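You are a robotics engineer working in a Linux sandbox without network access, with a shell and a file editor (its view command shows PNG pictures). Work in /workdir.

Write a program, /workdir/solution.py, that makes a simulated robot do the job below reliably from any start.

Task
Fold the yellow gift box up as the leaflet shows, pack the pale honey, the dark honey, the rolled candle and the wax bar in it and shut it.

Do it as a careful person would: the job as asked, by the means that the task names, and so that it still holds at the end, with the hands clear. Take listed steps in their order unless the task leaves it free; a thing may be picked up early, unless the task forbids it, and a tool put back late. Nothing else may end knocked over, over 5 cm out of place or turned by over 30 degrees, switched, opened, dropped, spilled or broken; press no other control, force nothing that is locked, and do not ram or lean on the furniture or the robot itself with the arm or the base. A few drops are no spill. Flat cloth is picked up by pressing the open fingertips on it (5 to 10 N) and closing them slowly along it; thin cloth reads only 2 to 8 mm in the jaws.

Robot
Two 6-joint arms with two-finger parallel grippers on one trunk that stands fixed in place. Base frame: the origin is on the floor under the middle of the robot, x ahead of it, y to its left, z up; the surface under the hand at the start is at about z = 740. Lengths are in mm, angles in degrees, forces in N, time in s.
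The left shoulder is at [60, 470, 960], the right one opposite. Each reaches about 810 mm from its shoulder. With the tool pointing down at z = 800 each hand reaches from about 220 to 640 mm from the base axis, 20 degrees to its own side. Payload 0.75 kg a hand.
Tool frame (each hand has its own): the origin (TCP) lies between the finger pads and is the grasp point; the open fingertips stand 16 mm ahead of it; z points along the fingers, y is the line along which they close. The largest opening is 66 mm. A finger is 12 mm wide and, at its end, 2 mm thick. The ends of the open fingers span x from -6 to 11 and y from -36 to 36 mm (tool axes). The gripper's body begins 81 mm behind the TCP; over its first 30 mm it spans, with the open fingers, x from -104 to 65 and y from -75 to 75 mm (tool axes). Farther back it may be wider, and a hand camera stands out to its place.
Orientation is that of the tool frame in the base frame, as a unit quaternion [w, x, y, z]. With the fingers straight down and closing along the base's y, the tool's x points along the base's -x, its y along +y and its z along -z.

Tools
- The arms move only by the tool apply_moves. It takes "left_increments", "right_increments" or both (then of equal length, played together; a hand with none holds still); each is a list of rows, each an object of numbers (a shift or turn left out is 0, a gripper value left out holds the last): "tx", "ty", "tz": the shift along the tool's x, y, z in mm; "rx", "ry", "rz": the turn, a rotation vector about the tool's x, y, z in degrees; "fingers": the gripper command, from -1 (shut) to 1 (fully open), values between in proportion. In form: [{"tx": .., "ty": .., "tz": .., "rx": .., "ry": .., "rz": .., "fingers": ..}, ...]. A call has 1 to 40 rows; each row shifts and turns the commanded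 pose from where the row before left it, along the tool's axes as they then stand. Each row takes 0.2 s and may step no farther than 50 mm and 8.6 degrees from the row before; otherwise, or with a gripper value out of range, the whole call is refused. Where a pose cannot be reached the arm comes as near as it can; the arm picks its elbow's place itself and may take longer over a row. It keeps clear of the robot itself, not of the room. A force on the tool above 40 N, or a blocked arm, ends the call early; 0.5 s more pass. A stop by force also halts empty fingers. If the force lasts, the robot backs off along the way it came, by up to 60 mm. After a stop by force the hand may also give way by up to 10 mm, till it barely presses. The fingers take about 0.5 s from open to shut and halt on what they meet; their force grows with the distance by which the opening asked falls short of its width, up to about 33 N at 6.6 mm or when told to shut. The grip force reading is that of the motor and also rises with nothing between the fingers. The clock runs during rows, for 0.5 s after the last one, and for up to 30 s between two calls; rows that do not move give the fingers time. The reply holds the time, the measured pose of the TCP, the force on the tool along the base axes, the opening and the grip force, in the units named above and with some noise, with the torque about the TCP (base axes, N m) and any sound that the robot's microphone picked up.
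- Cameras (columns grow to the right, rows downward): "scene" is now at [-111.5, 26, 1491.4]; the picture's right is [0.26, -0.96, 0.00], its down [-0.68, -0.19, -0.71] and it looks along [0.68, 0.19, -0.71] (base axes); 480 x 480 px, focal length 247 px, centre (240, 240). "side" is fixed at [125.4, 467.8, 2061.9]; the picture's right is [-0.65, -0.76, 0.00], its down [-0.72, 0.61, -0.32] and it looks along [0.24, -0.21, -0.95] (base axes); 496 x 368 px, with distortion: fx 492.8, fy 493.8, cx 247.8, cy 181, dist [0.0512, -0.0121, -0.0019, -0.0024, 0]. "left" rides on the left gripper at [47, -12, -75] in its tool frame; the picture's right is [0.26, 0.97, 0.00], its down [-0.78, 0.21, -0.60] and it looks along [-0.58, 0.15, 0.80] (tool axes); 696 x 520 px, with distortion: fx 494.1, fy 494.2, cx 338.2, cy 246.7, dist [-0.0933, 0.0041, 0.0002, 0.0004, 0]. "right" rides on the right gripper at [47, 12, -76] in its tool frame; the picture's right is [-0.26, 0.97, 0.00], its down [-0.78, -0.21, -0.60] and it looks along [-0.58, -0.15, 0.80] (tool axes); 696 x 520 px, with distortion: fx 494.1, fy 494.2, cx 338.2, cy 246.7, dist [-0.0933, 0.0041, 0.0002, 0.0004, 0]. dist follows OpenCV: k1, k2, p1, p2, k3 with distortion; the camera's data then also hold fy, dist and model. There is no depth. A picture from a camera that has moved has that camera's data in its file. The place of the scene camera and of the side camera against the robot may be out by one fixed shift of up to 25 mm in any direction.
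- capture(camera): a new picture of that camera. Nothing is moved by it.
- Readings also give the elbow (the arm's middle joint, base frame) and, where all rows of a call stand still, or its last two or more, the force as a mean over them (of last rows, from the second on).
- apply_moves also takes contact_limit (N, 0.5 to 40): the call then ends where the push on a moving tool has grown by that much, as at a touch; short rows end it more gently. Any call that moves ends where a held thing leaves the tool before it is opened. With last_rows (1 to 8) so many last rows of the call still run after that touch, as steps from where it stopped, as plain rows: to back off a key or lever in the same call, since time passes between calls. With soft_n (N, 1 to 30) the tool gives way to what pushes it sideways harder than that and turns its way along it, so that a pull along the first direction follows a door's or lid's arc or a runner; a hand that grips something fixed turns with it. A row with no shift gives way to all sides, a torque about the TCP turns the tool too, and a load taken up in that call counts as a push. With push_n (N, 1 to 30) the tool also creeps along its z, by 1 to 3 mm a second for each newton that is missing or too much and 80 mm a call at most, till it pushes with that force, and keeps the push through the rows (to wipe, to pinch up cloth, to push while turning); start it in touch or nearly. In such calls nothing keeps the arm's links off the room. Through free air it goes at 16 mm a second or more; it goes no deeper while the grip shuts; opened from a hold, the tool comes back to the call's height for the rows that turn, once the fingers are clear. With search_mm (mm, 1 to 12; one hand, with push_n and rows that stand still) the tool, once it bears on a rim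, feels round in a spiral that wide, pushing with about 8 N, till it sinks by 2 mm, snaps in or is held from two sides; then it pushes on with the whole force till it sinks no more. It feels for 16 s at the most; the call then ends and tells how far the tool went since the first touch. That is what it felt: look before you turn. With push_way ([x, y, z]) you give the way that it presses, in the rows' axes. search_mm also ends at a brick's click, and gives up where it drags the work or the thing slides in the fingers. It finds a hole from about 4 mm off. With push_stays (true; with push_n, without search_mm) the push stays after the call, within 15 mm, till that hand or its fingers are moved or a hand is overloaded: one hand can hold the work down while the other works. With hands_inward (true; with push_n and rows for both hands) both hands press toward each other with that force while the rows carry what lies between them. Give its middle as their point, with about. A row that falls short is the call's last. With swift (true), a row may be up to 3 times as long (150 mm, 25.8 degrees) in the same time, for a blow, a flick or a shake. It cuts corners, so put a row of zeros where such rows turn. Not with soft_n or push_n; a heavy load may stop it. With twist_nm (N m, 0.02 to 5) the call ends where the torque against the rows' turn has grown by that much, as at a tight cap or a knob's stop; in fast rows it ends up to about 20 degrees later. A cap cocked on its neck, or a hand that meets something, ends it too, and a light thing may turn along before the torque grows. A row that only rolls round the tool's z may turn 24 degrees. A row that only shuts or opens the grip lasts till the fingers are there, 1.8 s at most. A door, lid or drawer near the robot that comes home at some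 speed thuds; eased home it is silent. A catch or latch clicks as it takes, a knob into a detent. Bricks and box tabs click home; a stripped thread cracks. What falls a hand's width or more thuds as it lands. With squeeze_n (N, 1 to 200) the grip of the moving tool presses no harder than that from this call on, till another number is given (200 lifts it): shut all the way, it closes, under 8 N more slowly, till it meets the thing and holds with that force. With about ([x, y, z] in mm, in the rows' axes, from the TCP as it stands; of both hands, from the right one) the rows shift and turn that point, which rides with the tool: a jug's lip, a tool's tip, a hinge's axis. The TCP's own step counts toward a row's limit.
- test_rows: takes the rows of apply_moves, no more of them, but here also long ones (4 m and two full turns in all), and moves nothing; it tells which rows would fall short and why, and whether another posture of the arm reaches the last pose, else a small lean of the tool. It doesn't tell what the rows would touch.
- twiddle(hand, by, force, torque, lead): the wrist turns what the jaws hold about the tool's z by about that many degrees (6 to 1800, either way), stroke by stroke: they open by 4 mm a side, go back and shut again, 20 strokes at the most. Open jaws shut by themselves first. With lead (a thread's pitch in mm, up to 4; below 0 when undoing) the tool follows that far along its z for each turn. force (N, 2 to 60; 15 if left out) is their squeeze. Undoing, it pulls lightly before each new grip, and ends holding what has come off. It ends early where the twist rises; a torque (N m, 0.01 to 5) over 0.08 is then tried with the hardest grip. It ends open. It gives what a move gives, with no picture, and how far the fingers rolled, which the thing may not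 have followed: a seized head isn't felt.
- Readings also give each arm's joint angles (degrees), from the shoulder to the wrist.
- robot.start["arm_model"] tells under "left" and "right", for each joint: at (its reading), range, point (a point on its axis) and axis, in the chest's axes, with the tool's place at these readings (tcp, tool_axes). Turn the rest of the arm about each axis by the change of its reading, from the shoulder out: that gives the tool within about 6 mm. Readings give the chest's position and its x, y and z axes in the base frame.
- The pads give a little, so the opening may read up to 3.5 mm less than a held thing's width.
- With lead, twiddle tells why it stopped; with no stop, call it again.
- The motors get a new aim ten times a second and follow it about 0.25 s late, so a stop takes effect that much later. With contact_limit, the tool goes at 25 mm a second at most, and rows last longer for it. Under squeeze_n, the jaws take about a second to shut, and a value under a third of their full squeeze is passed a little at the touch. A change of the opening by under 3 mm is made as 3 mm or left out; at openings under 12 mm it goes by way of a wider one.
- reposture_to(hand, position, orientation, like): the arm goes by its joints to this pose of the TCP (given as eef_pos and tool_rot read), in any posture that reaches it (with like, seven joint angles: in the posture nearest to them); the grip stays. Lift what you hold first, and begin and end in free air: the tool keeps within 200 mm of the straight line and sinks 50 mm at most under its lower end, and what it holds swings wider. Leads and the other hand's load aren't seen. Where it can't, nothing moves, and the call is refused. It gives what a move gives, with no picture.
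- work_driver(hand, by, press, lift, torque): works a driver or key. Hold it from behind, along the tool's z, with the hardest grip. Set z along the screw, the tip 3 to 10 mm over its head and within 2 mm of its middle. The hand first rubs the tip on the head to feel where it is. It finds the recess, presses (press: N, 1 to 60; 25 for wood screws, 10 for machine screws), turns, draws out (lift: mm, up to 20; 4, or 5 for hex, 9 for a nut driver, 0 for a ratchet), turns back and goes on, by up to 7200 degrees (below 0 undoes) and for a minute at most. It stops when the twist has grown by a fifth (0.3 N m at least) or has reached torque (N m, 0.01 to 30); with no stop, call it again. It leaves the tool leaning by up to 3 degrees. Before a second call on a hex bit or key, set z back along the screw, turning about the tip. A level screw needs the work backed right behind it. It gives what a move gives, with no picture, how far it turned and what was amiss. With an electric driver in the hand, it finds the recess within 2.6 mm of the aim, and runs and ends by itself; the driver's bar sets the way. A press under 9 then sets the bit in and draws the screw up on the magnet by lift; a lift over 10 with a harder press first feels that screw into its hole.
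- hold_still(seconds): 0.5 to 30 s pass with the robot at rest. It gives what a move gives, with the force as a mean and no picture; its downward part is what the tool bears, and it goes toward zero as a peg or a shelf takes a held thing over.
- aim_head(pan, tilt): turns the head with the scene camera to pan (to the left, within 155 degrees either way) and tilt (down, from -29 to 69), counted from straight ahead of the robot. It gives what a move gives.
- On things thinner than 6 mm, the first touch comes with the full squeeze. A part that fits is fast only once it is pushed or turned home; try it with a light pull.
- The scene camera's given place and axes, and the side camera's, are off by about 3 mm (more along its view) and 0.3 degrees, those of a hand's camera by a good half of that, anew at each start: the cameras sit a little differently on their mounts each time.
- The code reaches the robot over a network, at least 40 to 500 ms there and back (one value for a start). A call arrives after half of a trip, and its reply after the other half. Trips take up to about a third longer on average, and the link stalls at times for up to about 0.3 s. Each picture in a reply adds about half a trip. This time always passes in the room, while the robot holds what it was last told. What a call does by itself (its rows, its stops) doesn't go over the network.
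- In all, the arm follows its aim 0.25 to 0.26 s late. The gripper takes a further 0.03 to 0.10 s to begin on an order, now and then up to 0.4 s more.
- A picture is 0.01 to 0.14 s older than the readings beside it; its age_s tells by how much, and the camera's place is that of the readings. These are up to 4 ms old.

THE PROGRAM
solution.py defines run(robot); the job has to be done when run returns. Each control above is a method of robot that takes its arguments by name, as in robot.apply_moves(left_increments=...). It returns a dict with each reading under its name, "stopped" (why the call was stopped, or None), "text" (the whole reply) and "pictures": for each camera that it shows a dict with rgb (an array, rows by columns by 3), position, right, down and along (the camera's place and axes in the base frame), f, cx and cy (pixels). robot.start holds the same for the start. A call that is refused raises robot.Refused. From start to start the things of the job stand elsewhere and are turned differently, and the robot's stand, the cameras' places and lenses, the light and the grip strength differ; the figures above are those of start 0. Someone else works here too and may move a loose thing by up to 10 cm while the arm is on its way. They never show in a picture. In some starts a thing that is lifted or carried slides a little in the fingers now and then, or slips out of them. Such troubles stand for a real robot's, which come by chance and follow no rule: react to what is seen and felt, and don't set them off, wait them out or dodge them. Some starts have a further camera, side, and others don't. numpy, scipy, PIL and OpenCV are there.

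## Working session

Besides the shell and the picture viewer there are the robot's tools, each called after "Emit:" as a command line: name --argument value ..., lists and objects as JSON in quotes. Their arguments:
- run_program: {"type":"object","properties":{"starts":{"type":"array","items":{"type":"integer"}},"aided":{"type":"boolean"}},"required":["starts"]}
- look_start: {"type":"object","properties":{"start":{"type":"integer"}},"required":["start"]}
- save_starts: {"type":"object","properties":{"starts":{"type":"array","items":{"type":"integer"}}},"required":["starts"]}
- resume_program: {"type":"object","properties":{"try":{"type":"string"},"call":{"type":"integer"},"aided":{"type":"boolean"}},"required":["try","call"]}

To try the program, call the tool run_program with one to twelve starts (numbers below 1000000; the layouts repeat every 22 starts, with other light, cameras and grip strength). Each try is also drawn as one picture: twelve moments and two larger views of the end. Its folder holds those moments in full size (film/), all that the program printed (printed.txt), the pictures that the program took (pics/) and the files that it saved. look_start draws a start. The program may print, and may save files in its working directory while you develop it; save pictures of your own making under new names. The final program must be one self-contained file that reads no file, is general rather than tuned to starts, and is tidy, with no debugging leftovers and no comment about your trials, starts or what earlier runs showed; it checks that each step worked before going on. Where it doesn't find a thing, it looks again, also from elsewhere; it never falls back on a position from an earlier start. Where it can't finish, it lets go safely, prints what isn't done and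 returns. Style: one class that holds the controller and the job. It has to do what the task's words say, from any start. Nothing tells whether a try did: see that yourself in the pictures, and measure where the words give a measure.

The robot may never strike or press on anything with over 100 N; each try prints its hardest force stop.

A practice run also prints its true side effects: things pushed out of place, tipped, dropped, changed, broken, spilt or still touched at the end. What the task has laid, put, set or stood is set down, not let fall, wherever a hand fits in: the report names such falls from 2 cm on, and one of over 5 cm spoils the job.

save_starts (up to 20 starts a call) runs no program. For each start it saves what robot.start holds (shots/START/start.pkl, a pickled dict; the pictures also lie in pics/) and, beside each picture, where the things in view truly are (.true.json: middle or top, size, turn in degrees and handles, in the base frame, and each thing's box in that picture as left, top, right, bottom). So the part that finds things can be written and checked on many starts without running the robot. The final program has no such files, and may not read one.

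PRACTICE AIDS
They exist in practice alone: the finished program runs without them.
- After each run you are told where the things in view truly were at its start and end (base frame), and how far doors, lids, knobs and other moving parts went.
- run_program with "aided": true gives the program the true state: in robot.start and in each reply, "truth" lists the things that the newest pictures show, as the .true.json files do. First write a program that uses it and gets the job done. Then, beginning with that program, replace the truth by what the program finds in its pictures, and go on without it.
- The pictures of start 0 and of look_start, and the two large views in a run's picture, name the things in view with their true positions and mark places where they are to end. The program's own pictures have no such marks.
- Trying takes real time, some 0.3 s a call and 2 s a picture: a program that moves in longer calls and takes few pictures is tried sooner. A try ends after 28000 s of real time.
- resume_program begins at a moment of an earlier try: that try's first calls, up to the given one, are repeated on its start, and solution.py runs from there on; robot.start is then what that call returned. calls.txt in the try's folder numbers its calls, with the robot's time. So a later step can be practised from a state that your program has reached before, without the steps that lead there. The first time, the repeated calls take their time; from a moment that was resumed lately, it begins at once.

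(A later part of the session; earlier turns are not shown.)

```bash
cd /workdir && cat src/5_motion.py
```

```text
ATTEMPTS = 5


class GiftBoxJob:
    """Controls the arms and does the job. Poses and pushes are given in the box frame; trouble raises RuntimeError."""

    def __init__(self, robot):
        self.robot, self.reply = robot, robot.start
        self.left, self.right = self.make_arm("left", -1), self.make_arm("right", 1)
        self.arm = self.left
        self.state = dict.fromkeys(STATE, 0.)
        self.changes, self.locked = {}, set()
        self.room = SimpleNamespace(leaflet=None, table=None, board=None, goods={})
        self.clicked, self.holding = False, None

    # ------------------------------------------------------------ moving an arm

    def make_arm(self, name, sign):
        model = self.reply["arm_model"][name]
        tcp = self.read_tcp(name)
        arm = SimpleNamespace(
            name=name, sign=sign, limits=np.array(model["range"])[MOVING_JOINTS],
            shoulder=np.add(self.reply["chest position"], model["point"][1]), errors=np.zeros(len(ERROR_SPREAD)),
            mount=invert(tcp) @ camera_pose(self.reply["pictures"][name]), command=tcp, in_step=False, fingers=1.,
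            bias=np.zeros(6), heading=np.zeros(6), views=[], took_at=None)
        arm.q = self.read_joints(arm)
        return arm

    def read_tcp(self, name):
        return frame(Rotation.from_quat(np.roll(self.reply[name + "_tool_rot"], -1)).as_matrix(), self.reply[name + "_eef_pos"])

    def read_joints(self, arm):
        return nearest_joints(arm, self.read_tcp(arm.name), np.array(self.reply[arm.name + "_joint angles"])[MOVING_JOINTS])

    @contextmanager
    def using(self, arm):
        self.arm, before = arm, self.arm
        try:
            yield
        finally:
            self.arm = before

    @property
    def place(self):
        return np.array([self.state[key] for key in STATE[:3]])

    @property
    def box(self):
        return on_table(self.place)

    @property
    def expected(self):
        return {**self.state, **self.changes}

    @property
    def headroom(self):
        """The height above which the hand is clear of the box and the goods."""
        return max(90, box_corners(self.expected)[:, 2].max() + 22, box_corners(self.state)[:, 2].max() + 22)

    @property
    def width(self):
        return self.reply[self.arm.name + "_gripper_width"]

    @property
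    def load(self):
        return self.reply[self.arm.name + "_force"][2]

    def reached(self):
        return invert(self.box) @ tip_at(self.arm, self.read_joints(self.arm))

    def aimed(self):
        return invert(self.box) @ tip_at(self.arm, self.arm.q)

    def call(self, control, **arguments):
        """Runs a control with the present arm. After a stop the arm's command is no longer known exactly."""
        arm = self.arm
        try:
            self.reply = getattr(self.robot, control)(**arguments)
        except self.robot.Refused as refusal:
            raise RuntimeError(f"{control} was refused: {refusal}") from refusal
        self.clicked |= "click" in self.reply["text"]
        if self.reply["stopped"] or "out of reach" in self.reply["text"]:
            arm.q, arm.command, arm.in_step = self.read_joints(arm), self.read_tcp(arm.name), False
            arm.bias = arm.bias - self.lead(arm.q)
            raise RuntimeError(self.reply["stopped"] or "a pose was out of reach")

    def lead(self, q, push=None):
        """How far the joints have to be commanded beyond q to overcome weight and friction, and to push."""
        arm = self.arm
        torques = weight_torques(arm, q)
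        extra = (FRICTION + LOAD_FRICTION * abs(torques)) * arm.heading + arm.bias
        if push is not None:
            levers = self.levers(q)
            give = levers * .0573 / STIFFNESS[:, None]
            extra = extra + give @ (self.box[:3, :3] @ push - np.linalg.solve(levers.T @ give, levers.T @ extra))
        return extra - SAG * torques

    def levers(self, q):
        """How far the fingertips move for a degree of each joint."""
        tcp, points, axes = chain(self.arm, q)
        return np.radians(np.cross(axes, (tcp @ TIP)[:3, 3] - points))

    def play(self, postures, width=None, push=None, late=False, **options):
        """One row for each posture. Widths are spread over the rows; `late` holds the quick fingers back by a row."""
        arm = self.arm
        fingers = np.full(len(postures), arm.fingers)
        if width is not None:
            widths = np.interp(np.linspace(0, 1, len(postures) + 1)[1:], np.linspace(0, 1, np.size(width)), np.ravel(width))
            fingers = np.clip(widths / 33 - 1, -1, 1)
        if late:
            postures, fingers = [*postures, postures[-1]], np.r_[arm.fingers, fingers]
        rows = []
        previous = self.read_joints(arm) if push is None else arm.q
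        for q, opening in zip(postures, fingers):
            arm.heading = np.clip(arm.heading + (q - previous) / (.06 if push is None else .4), -1, 1)
            start, goal = arm.command, chain(arm, q + self.lead(q, push))[0]
            offset, rotation = difference(start, goal)
            for part in np.linspace(0, 1, int(max(norm(offset) / 49, norm(rotation) / 8.5)) + 2)[1:]:
                command = blend(start, goal, part)
                values = np.hstack([*difference(arm.command, command), opening]).tolist()
                rows.append(dict(zip(("tx", "ty", "tz", "rx", "ry", "rz", "fingers"), values)))
                arm.command = command
            arm.q, arm.fingers, previous = q, opening, q
        for first in range(0, len(rows), 40):
            self.call("apply_moves", **{arm.name + "_increments": rows[first:first + 40]}, **options)

    def postures(self, poses, step=25, angle=5.5, q=None):
        """Postures along straight lines through the poses."""
        q = self.arm.q if q is None else q
        start, found = tip_at(self.arm, q), []
        for goal in self.box @ np.reshape(poses, (-1, 4, 4)):
            offset, rotation = difference(start, goal)
            count = max(1, int(np.ceil(max(norm(offset) / step, norm(rotation) / angle) - 1e-3)))
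            for part in np.linspace(0, 1, count + 1)[1:]:
                target = posture_for(self.arm, blend(start, goal, part), q)
                found.extend(np.linspace(q, target, int(abs(target - q).max() / (1.6 * angle)) + 2)[1:])
                q = target
            start = goal
        return found

    def go(self, poses, width=None, step=25, angle=5.5, **options):
        self.play(self.postures(poses, step, angle), width, **options)

    def settle(self):
        """Takes out what friction has left between the hand and its aim, in free air."""
        arm = self.arm
        for _ in range(2):
            if norm((self.reached() - self.aimed())[:3, 3]) > 1.2:
                miss = arm.q - self.read_joints(arm)
                arm.bias = arm.bias + .8 * miss * (miss * arm.heading > 0)
                self.play([arm.q])
        arm.bias = arm.bias / 2

    def press(self, force):
        self.arm.heading[1:3] = np.clip(-force * .0573 * self.levers(self.arm.q)[1:3, 2], -1, 1)
        self.play([self.arm.q] * 2, push=-force * Z)

    def grip(self, width, squeeze=200):
        self.arm.fingers = float(np.clip(width / 33 - 1, -1, 1))
        self.call("apply_moves", **{self.arm.name + "_increments": [{"fingers": self.arm.fingers}]}, squeeze_n=squeeze)

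    def pinch(self):
        self.grip(0)
        if not 1 < self.width < 5:
            raise RuntimeError(f"the fingers hold {self.width} mm instead of the card")

    def wait(self, seconds):
        self.call("hold_still", seconds=seconds)

    def reposture(self, q):
        """Goes by the joints; this alone can bend the wrist the other way, and it brings the command back in step."""
        arm = self.arm
        target = q - SAG * weight_torques(arm, q)
        tcp = chain(arm, target)[0]
        self.call("reposture_to", hand=arm.name, position=tcp[:3, 3].tolist(), like=np.insert(target, 2, 0).tolist(),
                  orientation=np.roll(Rotation.from_matrix(tcp[:3, :3]).as_quat(), 1).tolist())
        arm.q, arm.command, arm.in_step, arm.bias, arm.heading = q, tcp, True, np.zeros(6), np.zeros(6)

    def column(self, q, height):
        """Postures up from q until all of the hand is above a height, as straight as the arm's reach and joints allow."""
        arm, found = self.arm, [q]
        pose = tip_at(arm, q)
        rise = max(0, TABLE_Z + height - apply(pose, HAND_CORNERS)[:, 2].min())
        for z in np.linspace(0, rise, int(np.ceil(rise / 36)) + 1)[1:]:
            wrist = chain(arm, found[0])[1][4] + z * Z - arm.shoulder
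            q = posture_for(arm, shift(*z * Z - unit(wrist) * max(0, norm(wrist) - 599)) @ pose, q)
            found.append(np.clip(q, arm.limits[:, 0] + 6, arm.limits[:, 1] - 6))
        return found

    def arc(self, start, goal):
        """Postures evenly between two, as few as the rows allow."""
        poses = [chain(self.arm, q)[0] for q in np.linspace(start, goal, 9)]
        size = max(max(norm(offset) / 42, norm(rotation) / 7.5) for offset, rotation in map(difference, poses, poses[1:]))
        return list(np.linspace(start, goal, int(max(8 * size, abs(goal - start).max() / 12)) + 2)[1:])

    def travel(self, q, width=None, height=None):
        """Up, over the box and down to a posture."""
        arm = self.arm
        line = np.linspace(tip_at(arm, arm.q)[:2, 3], tip_at(arm, q)[:2, 3], 9)
        height = height or (self.headroom if norm(line - self.place[:2]).min() < 260 else 90)
        by_joints = q[4] * arm.q[4] < 0 or not arm.in_step
        for extra in range(45 * by_joints, 106, 15):
            up, down = self.column(arm.q, height + extra), self.column(q, height + extra)[::-1]
            over = self.arc(up[-1], down[0])
            if min(apply(tip_at(arm, p), HAND_CORNERS)[:, 2].min() for p in over) > TABLE_Z + height - 8:
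                break
        held = 33 * (arm.fingers + 1)
        width = held if width is None else width
        if by_joints:
            self.play(up)
            self.reposture(down[0])
            up = over = []
        if len(down) > 1:
            down.insert(-1, .3 * down[-2] + .7 * down[-1])
        self.play(up[1:] + over + down, [held] * max(len(up), 1) + [width] * len(over + down))

    def choose(self, *paths):
        """The number of the path that leaves the joints most leeway, and the posture in which to begin it."""
        options = [(*leeway(self.arm, self.box @ np.array(path), bend), number)
                   for number, path in enumerate(paths) for bend in (1, -1)]
        spare, q, number = max(options, key=lambda option: option[0] - .01 * abs(option[1][3]))
        if spare < 1:
            raise RuntimeError("the arm can't reach the work")
        return number, q

    def approach(self, path, width, lead_in=()):
        """Travels to a path's beginning, by way of some poses before it."""
        self.travel(self.choose([*lead_in, *path])[1], width)
        if len(lead_in):
            self.go([*lead_in[1:], path[0]])
        self.settle()

    def park(self):
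        arm = self.arm
        spot = arm.shoulder * (1, 1, 0) + (300, 40, TABLE_Z + 300)
        self.travel(posture_for(arm, hand_pose(spot), RESTING), 66)

    # ------------------------------------------------------------ looking

    def capture(self, camera):
        self.reply = {**self.reply, **self.robot.capture(camera=camera)}
        return self.reply["pictures"][camera]

    def snapshot(self):
        return make_view(self.capture(self.arm.name), self.arm, self.read_joints(self.arm))

    def photograph(self, target, distance, swivel=0, tilt=0, lean=0):
        """A hand camera's view of a point of the base frame, from the side of the shoulder swivelled by an angle."""
        arm = self.arm
        bearing = turn(Z, atan2(*(target - arm.shoulder)[1::-1]))
        camera = invert(TIP) @ arm.mount
        height = self.headroom if norm(target[:2] - self.place[:2]) < 200 else 90
        for more, back in lattice((0, -10, 10, -20, 20, 30, 40), range(0, 200, 20)):
            pose = bearing @ turn(X, tilt) @ turn(Y, -lean - more) @ turn(Z, swivel + 15 * arm.sign) @ hand_pose(0 * X)
            pose[:3, 3] = target - apply(pose @ camera, unit((0, -.2, 1)) * (distance + back))
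            (spare, q), corners = leeway(arm, pose[None], 1), apply(pose, HAND_CORNERS)
            if spare > 5 and corners[:, 2].min() > TABLE_Z + height and clearance(self.room, corners).min() > 25:
                self.travel(q, 66)
                return self.snapshot()
        raise RuntimeError("the arm can't bring its camera to the work")

    def calibrate(self, shots):
        """Learns how far the arm's readings are off, from views of the flat blank in different postures."""
        arm = self.arm
        arm.views, spread = [], LOOSE if arm is self.left else {}
        for x, y, *viewpoint in shots:
            view = self.photograph(apply(self.box, (x, y, 0)), *viewpoint)
            rough = overlay([view], self.state)
            refine([view], rough, rough, LOOSE, (24, 14, 8, 5, 3, 3), jitter=20)
            count, share = support([view])
            if count > 80 and share > .8:
                view.jitter = np.zeros(6)
                mount_camera(view)
                arm.views.append(view)
                for tolerance in (60, 20, 6, 2, 1, 1):
                    self.state = adjust(arm.views, self.state, self.state, spread, tolerance, .5, calibrate=True)
        if len(arm.views) < .6 * len(shots):
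            raise RuntimeError(f"the {arm.name} hand's camera doesn't see the flat box")

    def search(self, find, enough, what):
        """Looks round with the head until a thing is found; gives its place and the view."""
        for pan, tilt in (15, 45), (-12, 52), (35, 52), (10, 66), (10, 30):
            self.call("aim_head", pan=pan, tilt=tilt)
            view = make_view(self.capture("scene"))
            place, score = find(view)
            if score > enough:
                return place, view
        raise RuntimeError(f"{what} isn't seen")

    def survey(self):
        """Finds the blank, the leaflet, the table and the board, and calibrates both arms."""
        room = self.room
        for arm in self.right, self.left:
            with self.using(arm):
                self.park()
        blank, view = self.search(find_blank, .6, "the flat box")
        self.state.update(zip(STATE, blank))
        room.table = find_table(view, blank[:2])
        room.leaflet = self.search(find_leaflet, .4, "the leaflet")[0]
        room.board = self.search(find_board, .1, "the board with the goods")[0]
        self.calibrate([(60, 0, 430), (20, 0, 300, 75), (0, 30, 240, 40, -30), (130, 0, 250, 0, 0, -15), (0, -30, 240, -40, 30),
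                        (20, 0, 300, -75), (40, 0, 260, -140, 0, 20)])
        head_error = (self.place - blank) * (1, 1, 0)
        room.leaflet, room.board = room.leaflet + head_error, room.board + head_error
        room.table[:, 2] -= room.table[:, :2] @ head_error[:2]
        self.park()
        with self.using(self.right):
            self.calibrate([(30, -60, 420), (0, -120, 300, 45, -15), (60, -120, 300, -45, 15)])
            self.look_at_goods(list(GOODS), list(GOODS), room.board)
            self.park()

    def look(self):
        """Finds the box again and measures its creases, from more sides if those that were worked on don't show well."""
        middles = [apply(folded(crease, self.expected), PANELS[crease].corners).mean(0) for crease in self.changes]
        target = apply(self.box, np.mean(middles or [0 * X], 0) * (.3, .8, .5) - 12 * X)
        views = []
        for viewpoint in (410,), (400, 35, -20), (400, -35, 20), (540,):
            views.append(self.photograph(target, *viewpoint))
            state, lead = fit_box(views, self.state, self.changes, self.locked)
            count, share = support(views)
            if count > 50 and share > .45 and lead > 3:
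                self.state, self.changes = state, {}
                return
        raise RuntimeError("the box isn't seen as it should be")

    def look_at_goods(self, names, wanted, near):
        """Finds the named things round a place, from two sides, and from farther off if a wanted one isn't there."""
        for distance, swivel in (250 + 35 * len(wanted), 45), (450, 25), (450, 70):
            views = [self.photograph(np.r_[near[:2], TABLE_Z + 30], distance, way * swivel) for way in (1, -1)]
            found = find_goods(views, names, near)
            if len(found) == len(GOODS):
                self.room.board = board_under(found, self.room.board)
            self.room.goods.update(found)
            if set(wanted) <= set(found):
                return
        raise RuntimeError("not seen: " + ", ".join(set(wanted) - set(found)))
```

```bash
cd /workdir && cat src/6_job.py
```

```text
    # ------------------------------------------------------------ moving the box

    def merits(self, stage, places):
        """How much leeway and room (up to 30) a stage has with the box at each of these places."""
        table = self.room.table
        merits = np.minimum(-(places[:, :2] @ table[:, :2].T + table[:, 2]).max(1) - 35, 30)
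        for hand, group in stage.groups:
            poses = on_table(places[merits > -10])[:, None]
            spare = np.max([leeway(getattr(self, hand), poses @ path, bend)[0] for path in group for bend in (1, -1)], 0)
            merits[merits > -10] = np.minimum(merits[merits > -10], 2 * spare)
        room = clearance(self.room, apply(on_table(places[merits > -10]), stage.room)).min(1)
        merits[merits > -10] = np.minimum(merits[merits > -10], room * 30 / stage.enough)
        return merits

    def better_place(self, name, grips):
        """A clearly better place for a stage, to which one of the grips can take the box; else its present place."""
        needs = STAGES[name]
        transport = stage([[[grip] for grip in grips]], [box_corners(self.expected)], enough=8)

        def best(places, count):
            merits = self.merits(needs, places) - .02 * norm((places - self.place) * (1, 1, 3))
            order = np.argsort(-merits)[:200]
            ways = np.linspace(self.place, places[order], 5)[1:].reshape(-1, 3)
            merits = merits[order] + np.minimum(self.merits(transport, ways).reshape(4, -1).min(0) - 8, 0)
            return places[order[np.argsort(-merits)[:count]]], merits.max()

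        coarse, _ = best(lattice(range(260, 560, 20), range(160, 640, 20), range(-70, 71, 10)), 5)
        fine, merit = best((coarse[:, None] + lattice(range(-15, 16, 5), range(-15, 16, 5), range(-6, 7, 2))).reshape(-1, 3), 1)
        return fine[0] if merit > 1.25 * self.merits(needs, self.place[None])[0] else self.place

    def way_to(self, place):
        return invert(self.box) @ on_table(np.linspace(self.place, place, 7))

    def steer(self):
        """Slides the flat blank, under two fingertips, to where its back wall can be raised."""
        for _ in range(4):
            self.look()
            grips = [steering_grip(), steering_grip() @ FLIP]
            place = self.better_place("back wall", grips)
            if (place == self.place).all():
                return
            paths = [self.way_to(place) @ grip for grip in grips]
            path = paths[self.choose(*paths)[0]]
            self.approach([shift(z=6) @ path[0], *path], 57)
            self.go(path[0], step=2)
            self.press(18)
            self.go(path[1:], step=8, angle=2, push=-18 * Z)
            self.go([shift(z=6) @ path[-1], shift(z=40) @ path[-1]], step=10)
            self.state.update(zip(STATE, place))

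    def take_front_wall(self, path):
        """Shuts the fingers on the front wall, which may lean out, and draws it upright to the path's beginning."""
        leaning = shift(.5 * min(self.state["front"] - 86, 0)) @ path[0]
        self.approach([leaning, *path], 40, [leaning @ shift(z=-20)])
        self.go([blend(leaning, path[0], part) for part in (.3, .6, 1, 1)], (40, 10, 0), squeeze_n=200)
        self.pinch()
        self.state["front"] = 85

    def carry(self, name):
        """Takes the box by its front wall to a good place for a stage."""
        for _ in range(3):
            grips = [carrying_grip(), carrying_grip() @ FLIP]
            place = self.better_place(name, grips)
            if (place == self.place).all():
                return
            paths = [self.way_to(place) @ grip for grip in grips]
            path = paths[self.choose(*paths)[0]]
            self.take_front_wall(path)
            self.go([*shift(z=1) @ path, path[-1]], step=12, angle=3)
            self.grip(30)
            self.go(path[-1] @ shift(z=-40))
            self.state.update(zip(STATE, place))
            self.look()

    # ------------------------------------------------------------ folding

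    def require(self, crease, least):
        self.look()
        if self.state[crease] < least:
            raise RuntimeError(f"the crease {crease} stands at {self.state[crease]:.0f} degrees only")

    def pry_ear(self, end):
        """One fingertip pins the flat wall; the other bites the edge of its left ear and bends it up from the table."""
        span = 8.5 + 52.7 * cos(self.state[EAR[end], 1])
        self.approach([prying_pose(end, 8, -2, 66)] + [prying_pose(end, 2, lean, 61) for lean in range(0, 47, 5)], 66)
        self.changes = {(EAR[end], 1): 26}
        self.go(prying_pose(end, CARD, -2, 66), step=2)
        self.press(23)
        self.go([prying_pose(end, 2.5, -2, width) for width in np.interp(range(1, 7), (0, 3), (66, span))], 46,
                push=(0, -2, -23), squeeze_n=6.5)
        self.go([prying_pose(end, 2.5, lean, span - lean ** 2 / 400) for lean in np.r_[0, np.linspace(2, 47, 13)]],
                push=(0, -3, -26))
        self.go([prying_pose(end, 2.5, lean, span - lean ** 2 / 400) for lean in (47, 43, 39, 35, 31)], push=-10 * Z)
        self.go([prying_pose(end, 2.5, *key) for key in between([(28, 61), (16, 65)], 3)], (60, 65), push=-8 * Z, late=True)
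        self.go([prying_pose(end, height, lean, 66) for height, lean in ((5, 14), (12, 14), (30, 12), (60, 0))], 66,
                squeeze_n=200)
        self.require((EAR[end], 1), 19)

    def raise_wall(self, end):
        """Swings a wall far past upright by its left ear, so that it stays upright; the back wall also moves the box on."""
        wall, ear = WALL[end], (EAR[end], 1)
        if self.state[wall] > 77:
            return
        if self.state[wall] < 20 and self.state[ear] < 19:
            self.pry_ear(end)
        rising = wall_path(end, self.state[wall] * (self.state[wall] > 6), 120)
        self.changes = {wall: 85, ear: 4}
        place = self.better_place("front wall", rising[-1:]) if end > 0 else self.place
        way = self.way_to(place)
        path = [*rising, *(shift(z=3) @ way[1:-1] @ rising[-1] if (place != self.place).any() else []),
                *way[-1] @ wall_path(end, 120, 154)]
        self.approach([shift(z=-1) @ path[0], *path], 56, [shift(0, 22, -1) @ path[0], shift(0, 11, -1) @ path[0]])
        self.go([path[0]] * 5, (56, 0), squeeze_n=200)
        self.pinch()
        self.go(path, step=15, angle=3)
        self.state.update(zip(STATE, place))
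        self.wait(4)
        self.go([shift(z=-1) @ wall_pose(end, 120, -10), wall_pose(end, 92, 0)], angle=3)
        self.grip(30)
        self.go(wall_pose(end, 92, 0) @ shift(z=-60))
        self.require(wall, 77)

    def fold_ear(self, end, side):
        """The fingers keep firmly on the card, so each piece of the path begins where they have really got to."""
        ear = EAR[end], side
        if self.state[ear] > 65:
            return
        keys = ear_stages(end, 8)
        release = [(*keys[-1, :3], width) for width in np.linspace(66, 25, 7)]
        path = [ear_pose(end, side, *key) for key in keys]
        self.approach([shift(z=6) @ path[0], *path], 66, [path[0] @ shift(z=-40)])
        self.changes = {WALL[end]: 70, ear: 80}
        self.go(path[0], step=2)
        self.press(13)
        slip, extra = np.zeros(3), 0
        for piece, force in [(keys[first:first + 5], 13) for first in range(0, len(keys) - 1, 4)] + [(np.array(release), 9)]:
            if force < 13:
                self.wait(3)
            poses = np.array([ear_pose(end, side, *key) for key in piece[1:]])
            self.go(shift(*slip) @ poses, piece[:, 3], angle=3, push=-(force + extra) * Z, squeeze_n=20)
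            slip, extra = (self.reached() - poses[-1])[:3, 3], np.clip(extra + .4 * (force - self.load), -8, 8)
            self.arm.q = posture_for(self.arm, self.box @ shift(*slip) @ poses[-1], self.arm.q)
        self.go(shift(z=5) @ self.aimed())
        self.require(ear, 65)

    def rock(self, side):
        """Rolls the box over a side wall, which stays behind on the table, so that this wall stands up half way."""
        if self.state["outer", side] > 33:
            return
        grip = rocking_grip(side, 88)
        path = [rocked(side, roll) @ rocking_grip(side, 90) for roll in np.linspace(0, 92, 13)]
        self.take_front_wall([grip, *path])
        self.changes = {("outer", side): 44}
        self.go(path, angle=4)
        self.wait(2)
        self.go(path[::-1], angle=6)
        self.go([grip] * 3, 30)
        self.go(grip @ shift(z=-60))
        self.require(("outer", side), 33)

    def seat_back(self):
        """Sets the back wall upright by its left ear, which brings the back ears down on the base."""
        grip = back_ear_grip(1, self.state["back"], self.state["back ear", 1])
        path = [grip, back_ear_grip(1, 92, 90), shift(z=-1) @ back_ear_grip(1, 93, 90)]
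        self.approach(path, 34)
        self.pinch()
        self.go(path[1:], step=5, angle=3)
        self.go(back_ear_grip(1, 89, 88))
        self.grip(30)
        self.go(self.aimed() @ shift(z=-60))
        self.require("back", 78)

    def stroke(self, side, *keys):
        """Moves through key rows of `side_pose`, and comes to rest at each."""
        for rows in np.linspace(keys[:-1], keys[1:], 7, axis=1):
            self.go([side_pose(side, *row) for row in rows[1:]], abs(rows[:, 3]), angle=6, late=True)

    def lock_side(self, side):
        """Raises a side wall, rolls its inner half over the ears and pushes it home until its tabs click."""
        creases = [(name, side) for name in ("outer", "top", "inner")]
        if creases[0] in self.locked:
            return
        path = side_path(side, *(self.state[crease] for crease in creases))
        self.approach(path + [side_pose(side, 60, 60, lean) for lean in range(-60, 25, 10)] + [side_pose(side, 90, 20, 0)], 32)
        self.pinch()
        self.changes = dict.fromkeys(creases, UPRIGHT)
        self.go(path[1:], angle=4)
        self.go([side_pose(side, *key) for key in ((53, 90, -59, 3), (52, 87, -57, 6), (51, 83, -53, 14), (49, 79, -48, 20),
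                                                   (48, 74, -43, 24))], (0, 0, 0, 14, 20, 24))
        self.stroke(side, (48, 74, -43, 24), (48, 69, -20, 26), (48, 68, 15, 26), (48, 68, 15, 0), (48, 68, -28, 0),
                    (48, 68, -28, -64), (48, 67, 12, -64), (44, 65, 10, -45), (38, 54, 4, -43), (36, 44, 0, -39))
        self.state.update(zip(STATE, apply(self.box, -20 * side * Y)[:2]))
        self.clicked = False
        self.stroke(side, (56, 44, 0, -39), (68, 33, 0, -27), (66, 18, 0, -29), (74, 18, 2, -22), (80, 20, 6, -15),
                    (85, 21, 6, -9), (88, 21, 0, -4), (90, 20, 0, 0))
        for lean in 11, 16, 21, 25:
            self.go(side_pose(side, 90 - .3 * lean, 18, -lean), angle=2)
            if self.clicked:
                break
        self.stroke(side, (90 - .3 * lean, 18, -lean, 0), (70, 24, 0, -40), (70, 90, 0, -40))
        if not self.clicked:
            raise RuntimeError("the tabs of the side wall didn't click")
        self.locked.update(creases + [(ear, side) for ear in EAR.values()])
        self.state.update(dict.fromkeys(self.locked, UPRIGHT))
        self.changes = {}
        self.look()

    def square_side(self, side):
        """Presses the top of a locked side wall flat."""
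        self.approach([side_pose(side, 87, 76, 0)], 0)
        self.go(side_pose(side, 87, 66, 0), step=2)
        self.press(20)
        self.go([side_pose(side, 87, 72, 0), side_pose(side, 87, 100, 0)])

    # ------------------------------------------------------------ packing

    def grip_merits(self, arm, name, poses):
        """How much leeway and room (up to 25) an arm has when it takes a thing in each of these poses of the base frame."""
        others = {other: place for other, place in self.room.goods.items() if other != name}
        room = SimpleNamespace(leaflet=self.room.leaflet, board=None, goods=others)
        spare = leeway(arm, np.stack([poses, shift(z=80) @ poses], -3), 1)[0]
        return np.minimum(np.minimum(spare, 2 * clearance(room, apply(poses, HAND_CORNERS)).min(-1)), 25) + .02 * spare

    def grips_on(self, arm, name):
        """The left hand has to hold a thing as it goes into the box; the right hand is free."""
        leans = [GOODS[name].lean] if arm is self.left else range(10, 41, 10)
        step = 10 if name != "wax bar" else 180 if arm is self.left else 90
        return np.array([goods_grip(name, 0 * X, heading, lean) for heading, lean in lattice(range(0, 360, step), leans)])

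    def best_grip(self, arm, name):
        grips = self.grips_on(arm, name)
        merits = self.grip_merits(arm, name, standing(self.room.goods[name]) @ grips)
        return merits.max(), grips[merits.argmax()]

    def take(self, name):
        """Looks where a thing is now, lifts it, and gives the hand's pose on it."""
        self.look_at_goods(list(self.room.goods), [name], self.room.goods[name])
        merit, grip = self.best_grip(self.arm, name)
        if merit < 2:
            raise RuntimeError(f"the {self.arm.name} hand can't get at the {name}")
        pose = invert(self.box) @ standing(self.room.goods[name]) @ grip
        self.approach([pose], 66)
        self.grip(0, squeeze=15)
        if self.width < GOODS[name].width - 7:
            raise RuntimeError(f"the fingers missed the {name}")
        self.arm.took_at = self.box @ pose
        self.go(shift(z=45) @ pose)
        return grip

    def set_down(self, pose):
        self.go(shift(z=6) @ pose)
        self.settle()
        self.go(pose, step=3)
        if self.width < 15:
            raise RuntimeError("a thing has slipped out of the fingers")
        self.grip(self.width + 8)
        self.arm.took_at = None
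        self.go(shift(z=75) @ pose)

    def put(self, pose):
        """Stands what the hand holds outside the box; the pose is the hand's, in the base frame."""
        self.travel(self.choose([shift(z=45) @ invert(self.box) @ pose])[1], height=65)
        self.set_down(invert(self.box) @ pose)

    def bring_nearer(self, name):
        """The right hand stands a thing on a free spot of the table, turned so that the left hand can take it."""
        self.park()
        with self.using(self.right):
            grip = self.take(name)
            spots = lattice(range(280, 560, 20), range(-140, 240, 20), [TABLE_Z])
            table = self.room.table
            spots = spots[(clearance(self.room, spots) > 42) & (norm(spots[:, :2] - self.place[:2]) > 230)
                          & ((spots[:, :2] @ table[:, :2].T + table[:, 2]).max(1) < -40)]
            if not len(spots):
                raise RuntimeError("there is no free spot between the hands")
            poses = on_table([(x, y, yaw) for x, y, _ in spots for yaw in range(0, 360, 20)])
            merits = np.minimum(self.grip_merits(self.right, name, poses @ grip),
                                self.grip_merits(self.left, name, poses[:, None] @ self.grips_on(self.left, name)).max(1))
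            best = poses[merits.argmax()]
            self.put(best @ grip)
            self.room.goods[name] = np.r_[best[:2, 3], atan2(best[1, 0], best[0, 0]), 0]
            self.park()

    def pack(self, name):
        if name not in self.room.goods:
            return
        if self.best_grip(self.left, name)[0] < 8:
            self.bring_nearer(name)
        self.take(name)
        path = packing_path(name)
        self.travel(self.choose(path)[1], height=65)
        self.go(path[1:-1])
        self.set_down(path[-1])
        del self.room.goods[name]
        self.look()

    # ------------------------------------------------------------ the lid

    def hold_box(self):
        """The right hand bears on the right wall, so that the box doesn't tip while the lid's flaps are folded."""
        if self.holding is not None:
            return
        with self.using(self.right):
            pose = holding_pose(HOLDING[self.choose(*([holding_pose(heading)] for heading in HOLDING))[0]])
            self.holding = self.box @ holding_path(pose)
            self.approach([shift(z=8) @ pose], 0, holding_path(pose))
            self.go(pose, step=2)
            for force in range(16, 41, 6):
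                self.press(force)
                if self.load > 14:
                    break
        self.look()

    def free_box(self):
        if self.holding is None:
            return
        with self.using(self.right):
            path, self.holding = invert(self.box) @ self.holding, None
            self.go([self.reached(), shift(z=10) @ self.reached(), *shift(z=5) @ path[::-1]])
            self.park()

    def fold_wing(self, side):
        wing = "wing", side
        if self.state[wing] > 86:
            return
        self.hold_box()
        path = [wing_pose(side, angle, self.state["lid"]) for angle in np.linspace(self.state[wing], 164, 33)]
        self.approach(path, 30)
        self.pinch()
        self.changes = {wing: 95}
        self.go(path[1:])
        self.wait(3)
        self.go([wing_pose(side, angle, self.state["lid"]) for angle in np.linspace(164, 94, 12)])
        self.grip(20)
        self.require(wing, 86)

    def fold_tuck(self):
        if self.state["tuck"] > 45:
            return
        self.hold_box()
        lid, angles = self.state["lid"], np.linspace(self.state["tuck"], 100, 21)
        paths = sum((either_way([tuck_pose(angle, slant, lid) for angle in angles]) for slant in (0, 25, -25)), [])
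        path = np.array(paths[self.choose(*paths)[0]])
        self.approach(path, 30)
        self.pinch()
        self.changes = {"tuck": 56}
        self.go(path)
        self.wait(3)
        self.go(path[angles > 56][::-1])
        self.grip(20)
        self.go(self.aimed() @ shift(z=-40))
        self.require("tuck", 45)

    def shut_lid(self):
        """Curls the tuck flap in, leads it behind the front wall and pushes the lid down."""
        self.free_box()
        self.look()
        if self.state["lid"] > 75 and self.state["tuck"] > 80:
            return
        poses, widths = closing_path(self.state["tuck"], 7)
        lean = atan2(poses[-1][0, 2], -poses[-1][2, 2])
        for lid, lean, width in between([(66, lean, widths[-1]), (70, lean - 8, 66), (82, -2, 66), (89, -8, 66)], 7)[1:]:
            poses.append(lid_pose(lid, lean, width))
            widths.append(width)
        path = either_way(poses)[self.choose(*either_way(poses))[0]]
        self.approach(path, widths[0])
        self.changes = {"lid": 86, "tuck": 92}
        for first in range(0, len(path) - 1, 7):
            self.go(path[first + 1:first + 8], widths[first:first + 8], late=True)
        self.state.update(zip(STATE, apply(self.box, 12 * X)[:2]))
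        self.require("lid", 75)
        if self.state["tuck"] < 80:
            raise RuntimeError("the tuck flap is outside the front wall")

    def press_lid(self):
        self.approach([hand_pose((-45, 0, 90))], 0)
        self.changes = {"lid": 90}
        self.go(hand_pose((-45, 0, 65)), step=3)
        self.go(hand_pose((-45, 0, 90)))
        self.require("lid", 87)

    # ------------------------------------------------------------ the whole job

    def let_go(self):
        """Puts back what a hand carries, frees both hands from the box and lifts them clear."""
        for arm in self.left, self.right:
            with self.using(arm):
                if arm.took_at is not None and self.width > 15:
                    self.put(arm.took_at)
                elif arm is self.right and self.holding is not None:
                    self.free_box()
                elif self.reached()[2, 3] < self.headroom:
                    self.grip(max(30, self.width))
                    self.go(shift(z=10) @ self.reached() @ shift(z=-30))
                arm.took_at = None
                self.park()

    def insist(self, step, *arguments):
        """Does a step; after trouble it lets go, looks at the box again and tries anew."""
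        for attempt in range(ATTEMPTS):
            try:
                if attempt and step != self.survey:
                    self.let_go()
                    self.look()
                return step(*arguments)
            except RuntimeError:
                if attempt == ATTEMPTS - 1:
                    raise

    def plan(self):
        return {
            "finding the things": [(self.survey,)],
            "the front and back walls": [(self.steer,), (self.raise_wall, 1), (self.raise_wall, -1)],
            "the ears": [(self.carry, "ears")] + [(self.fold_ear, end, side) for end in (-1, 1) for side in (-1, 1)],
            "the outer side walls": [(self.carry, "rocking"), (self.rock, -1), (self.rock, 1)],
            "the inner side walls": [(self.carry, "sides"), (self.seat_back,), (self.lock_side, 1), (self.lock_side, -1),
                                     (self.square_side, -1), (self.square_side, 1)],
            "packing": [(self.look,), (self.carry, "packing")] + [(self.pack, name) for name in GOODS],
            "the lid's flaps": [(self.carry, "lid"), (self.fold_wing, -1), (self.fold_wing, 1), (self.fold_tuck,)],
            "shutting the lid": [(self.shut_lid,), (self.press_lid,)]}

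    def run(self):
        plan = self.plan()
        try:
            for part in list(plan):
                for step in plan[part]:
                    self.insist(*step)
                del plan[part]
        except RuntimeError as trouble:
            print(f"Stopped, because {trouble}. Not done: {', '.join(plan)}.")
            with suppress(RuntimeError):
                self.let_go()


def run(robot):
    GiftBoxJob(robot).run()
```

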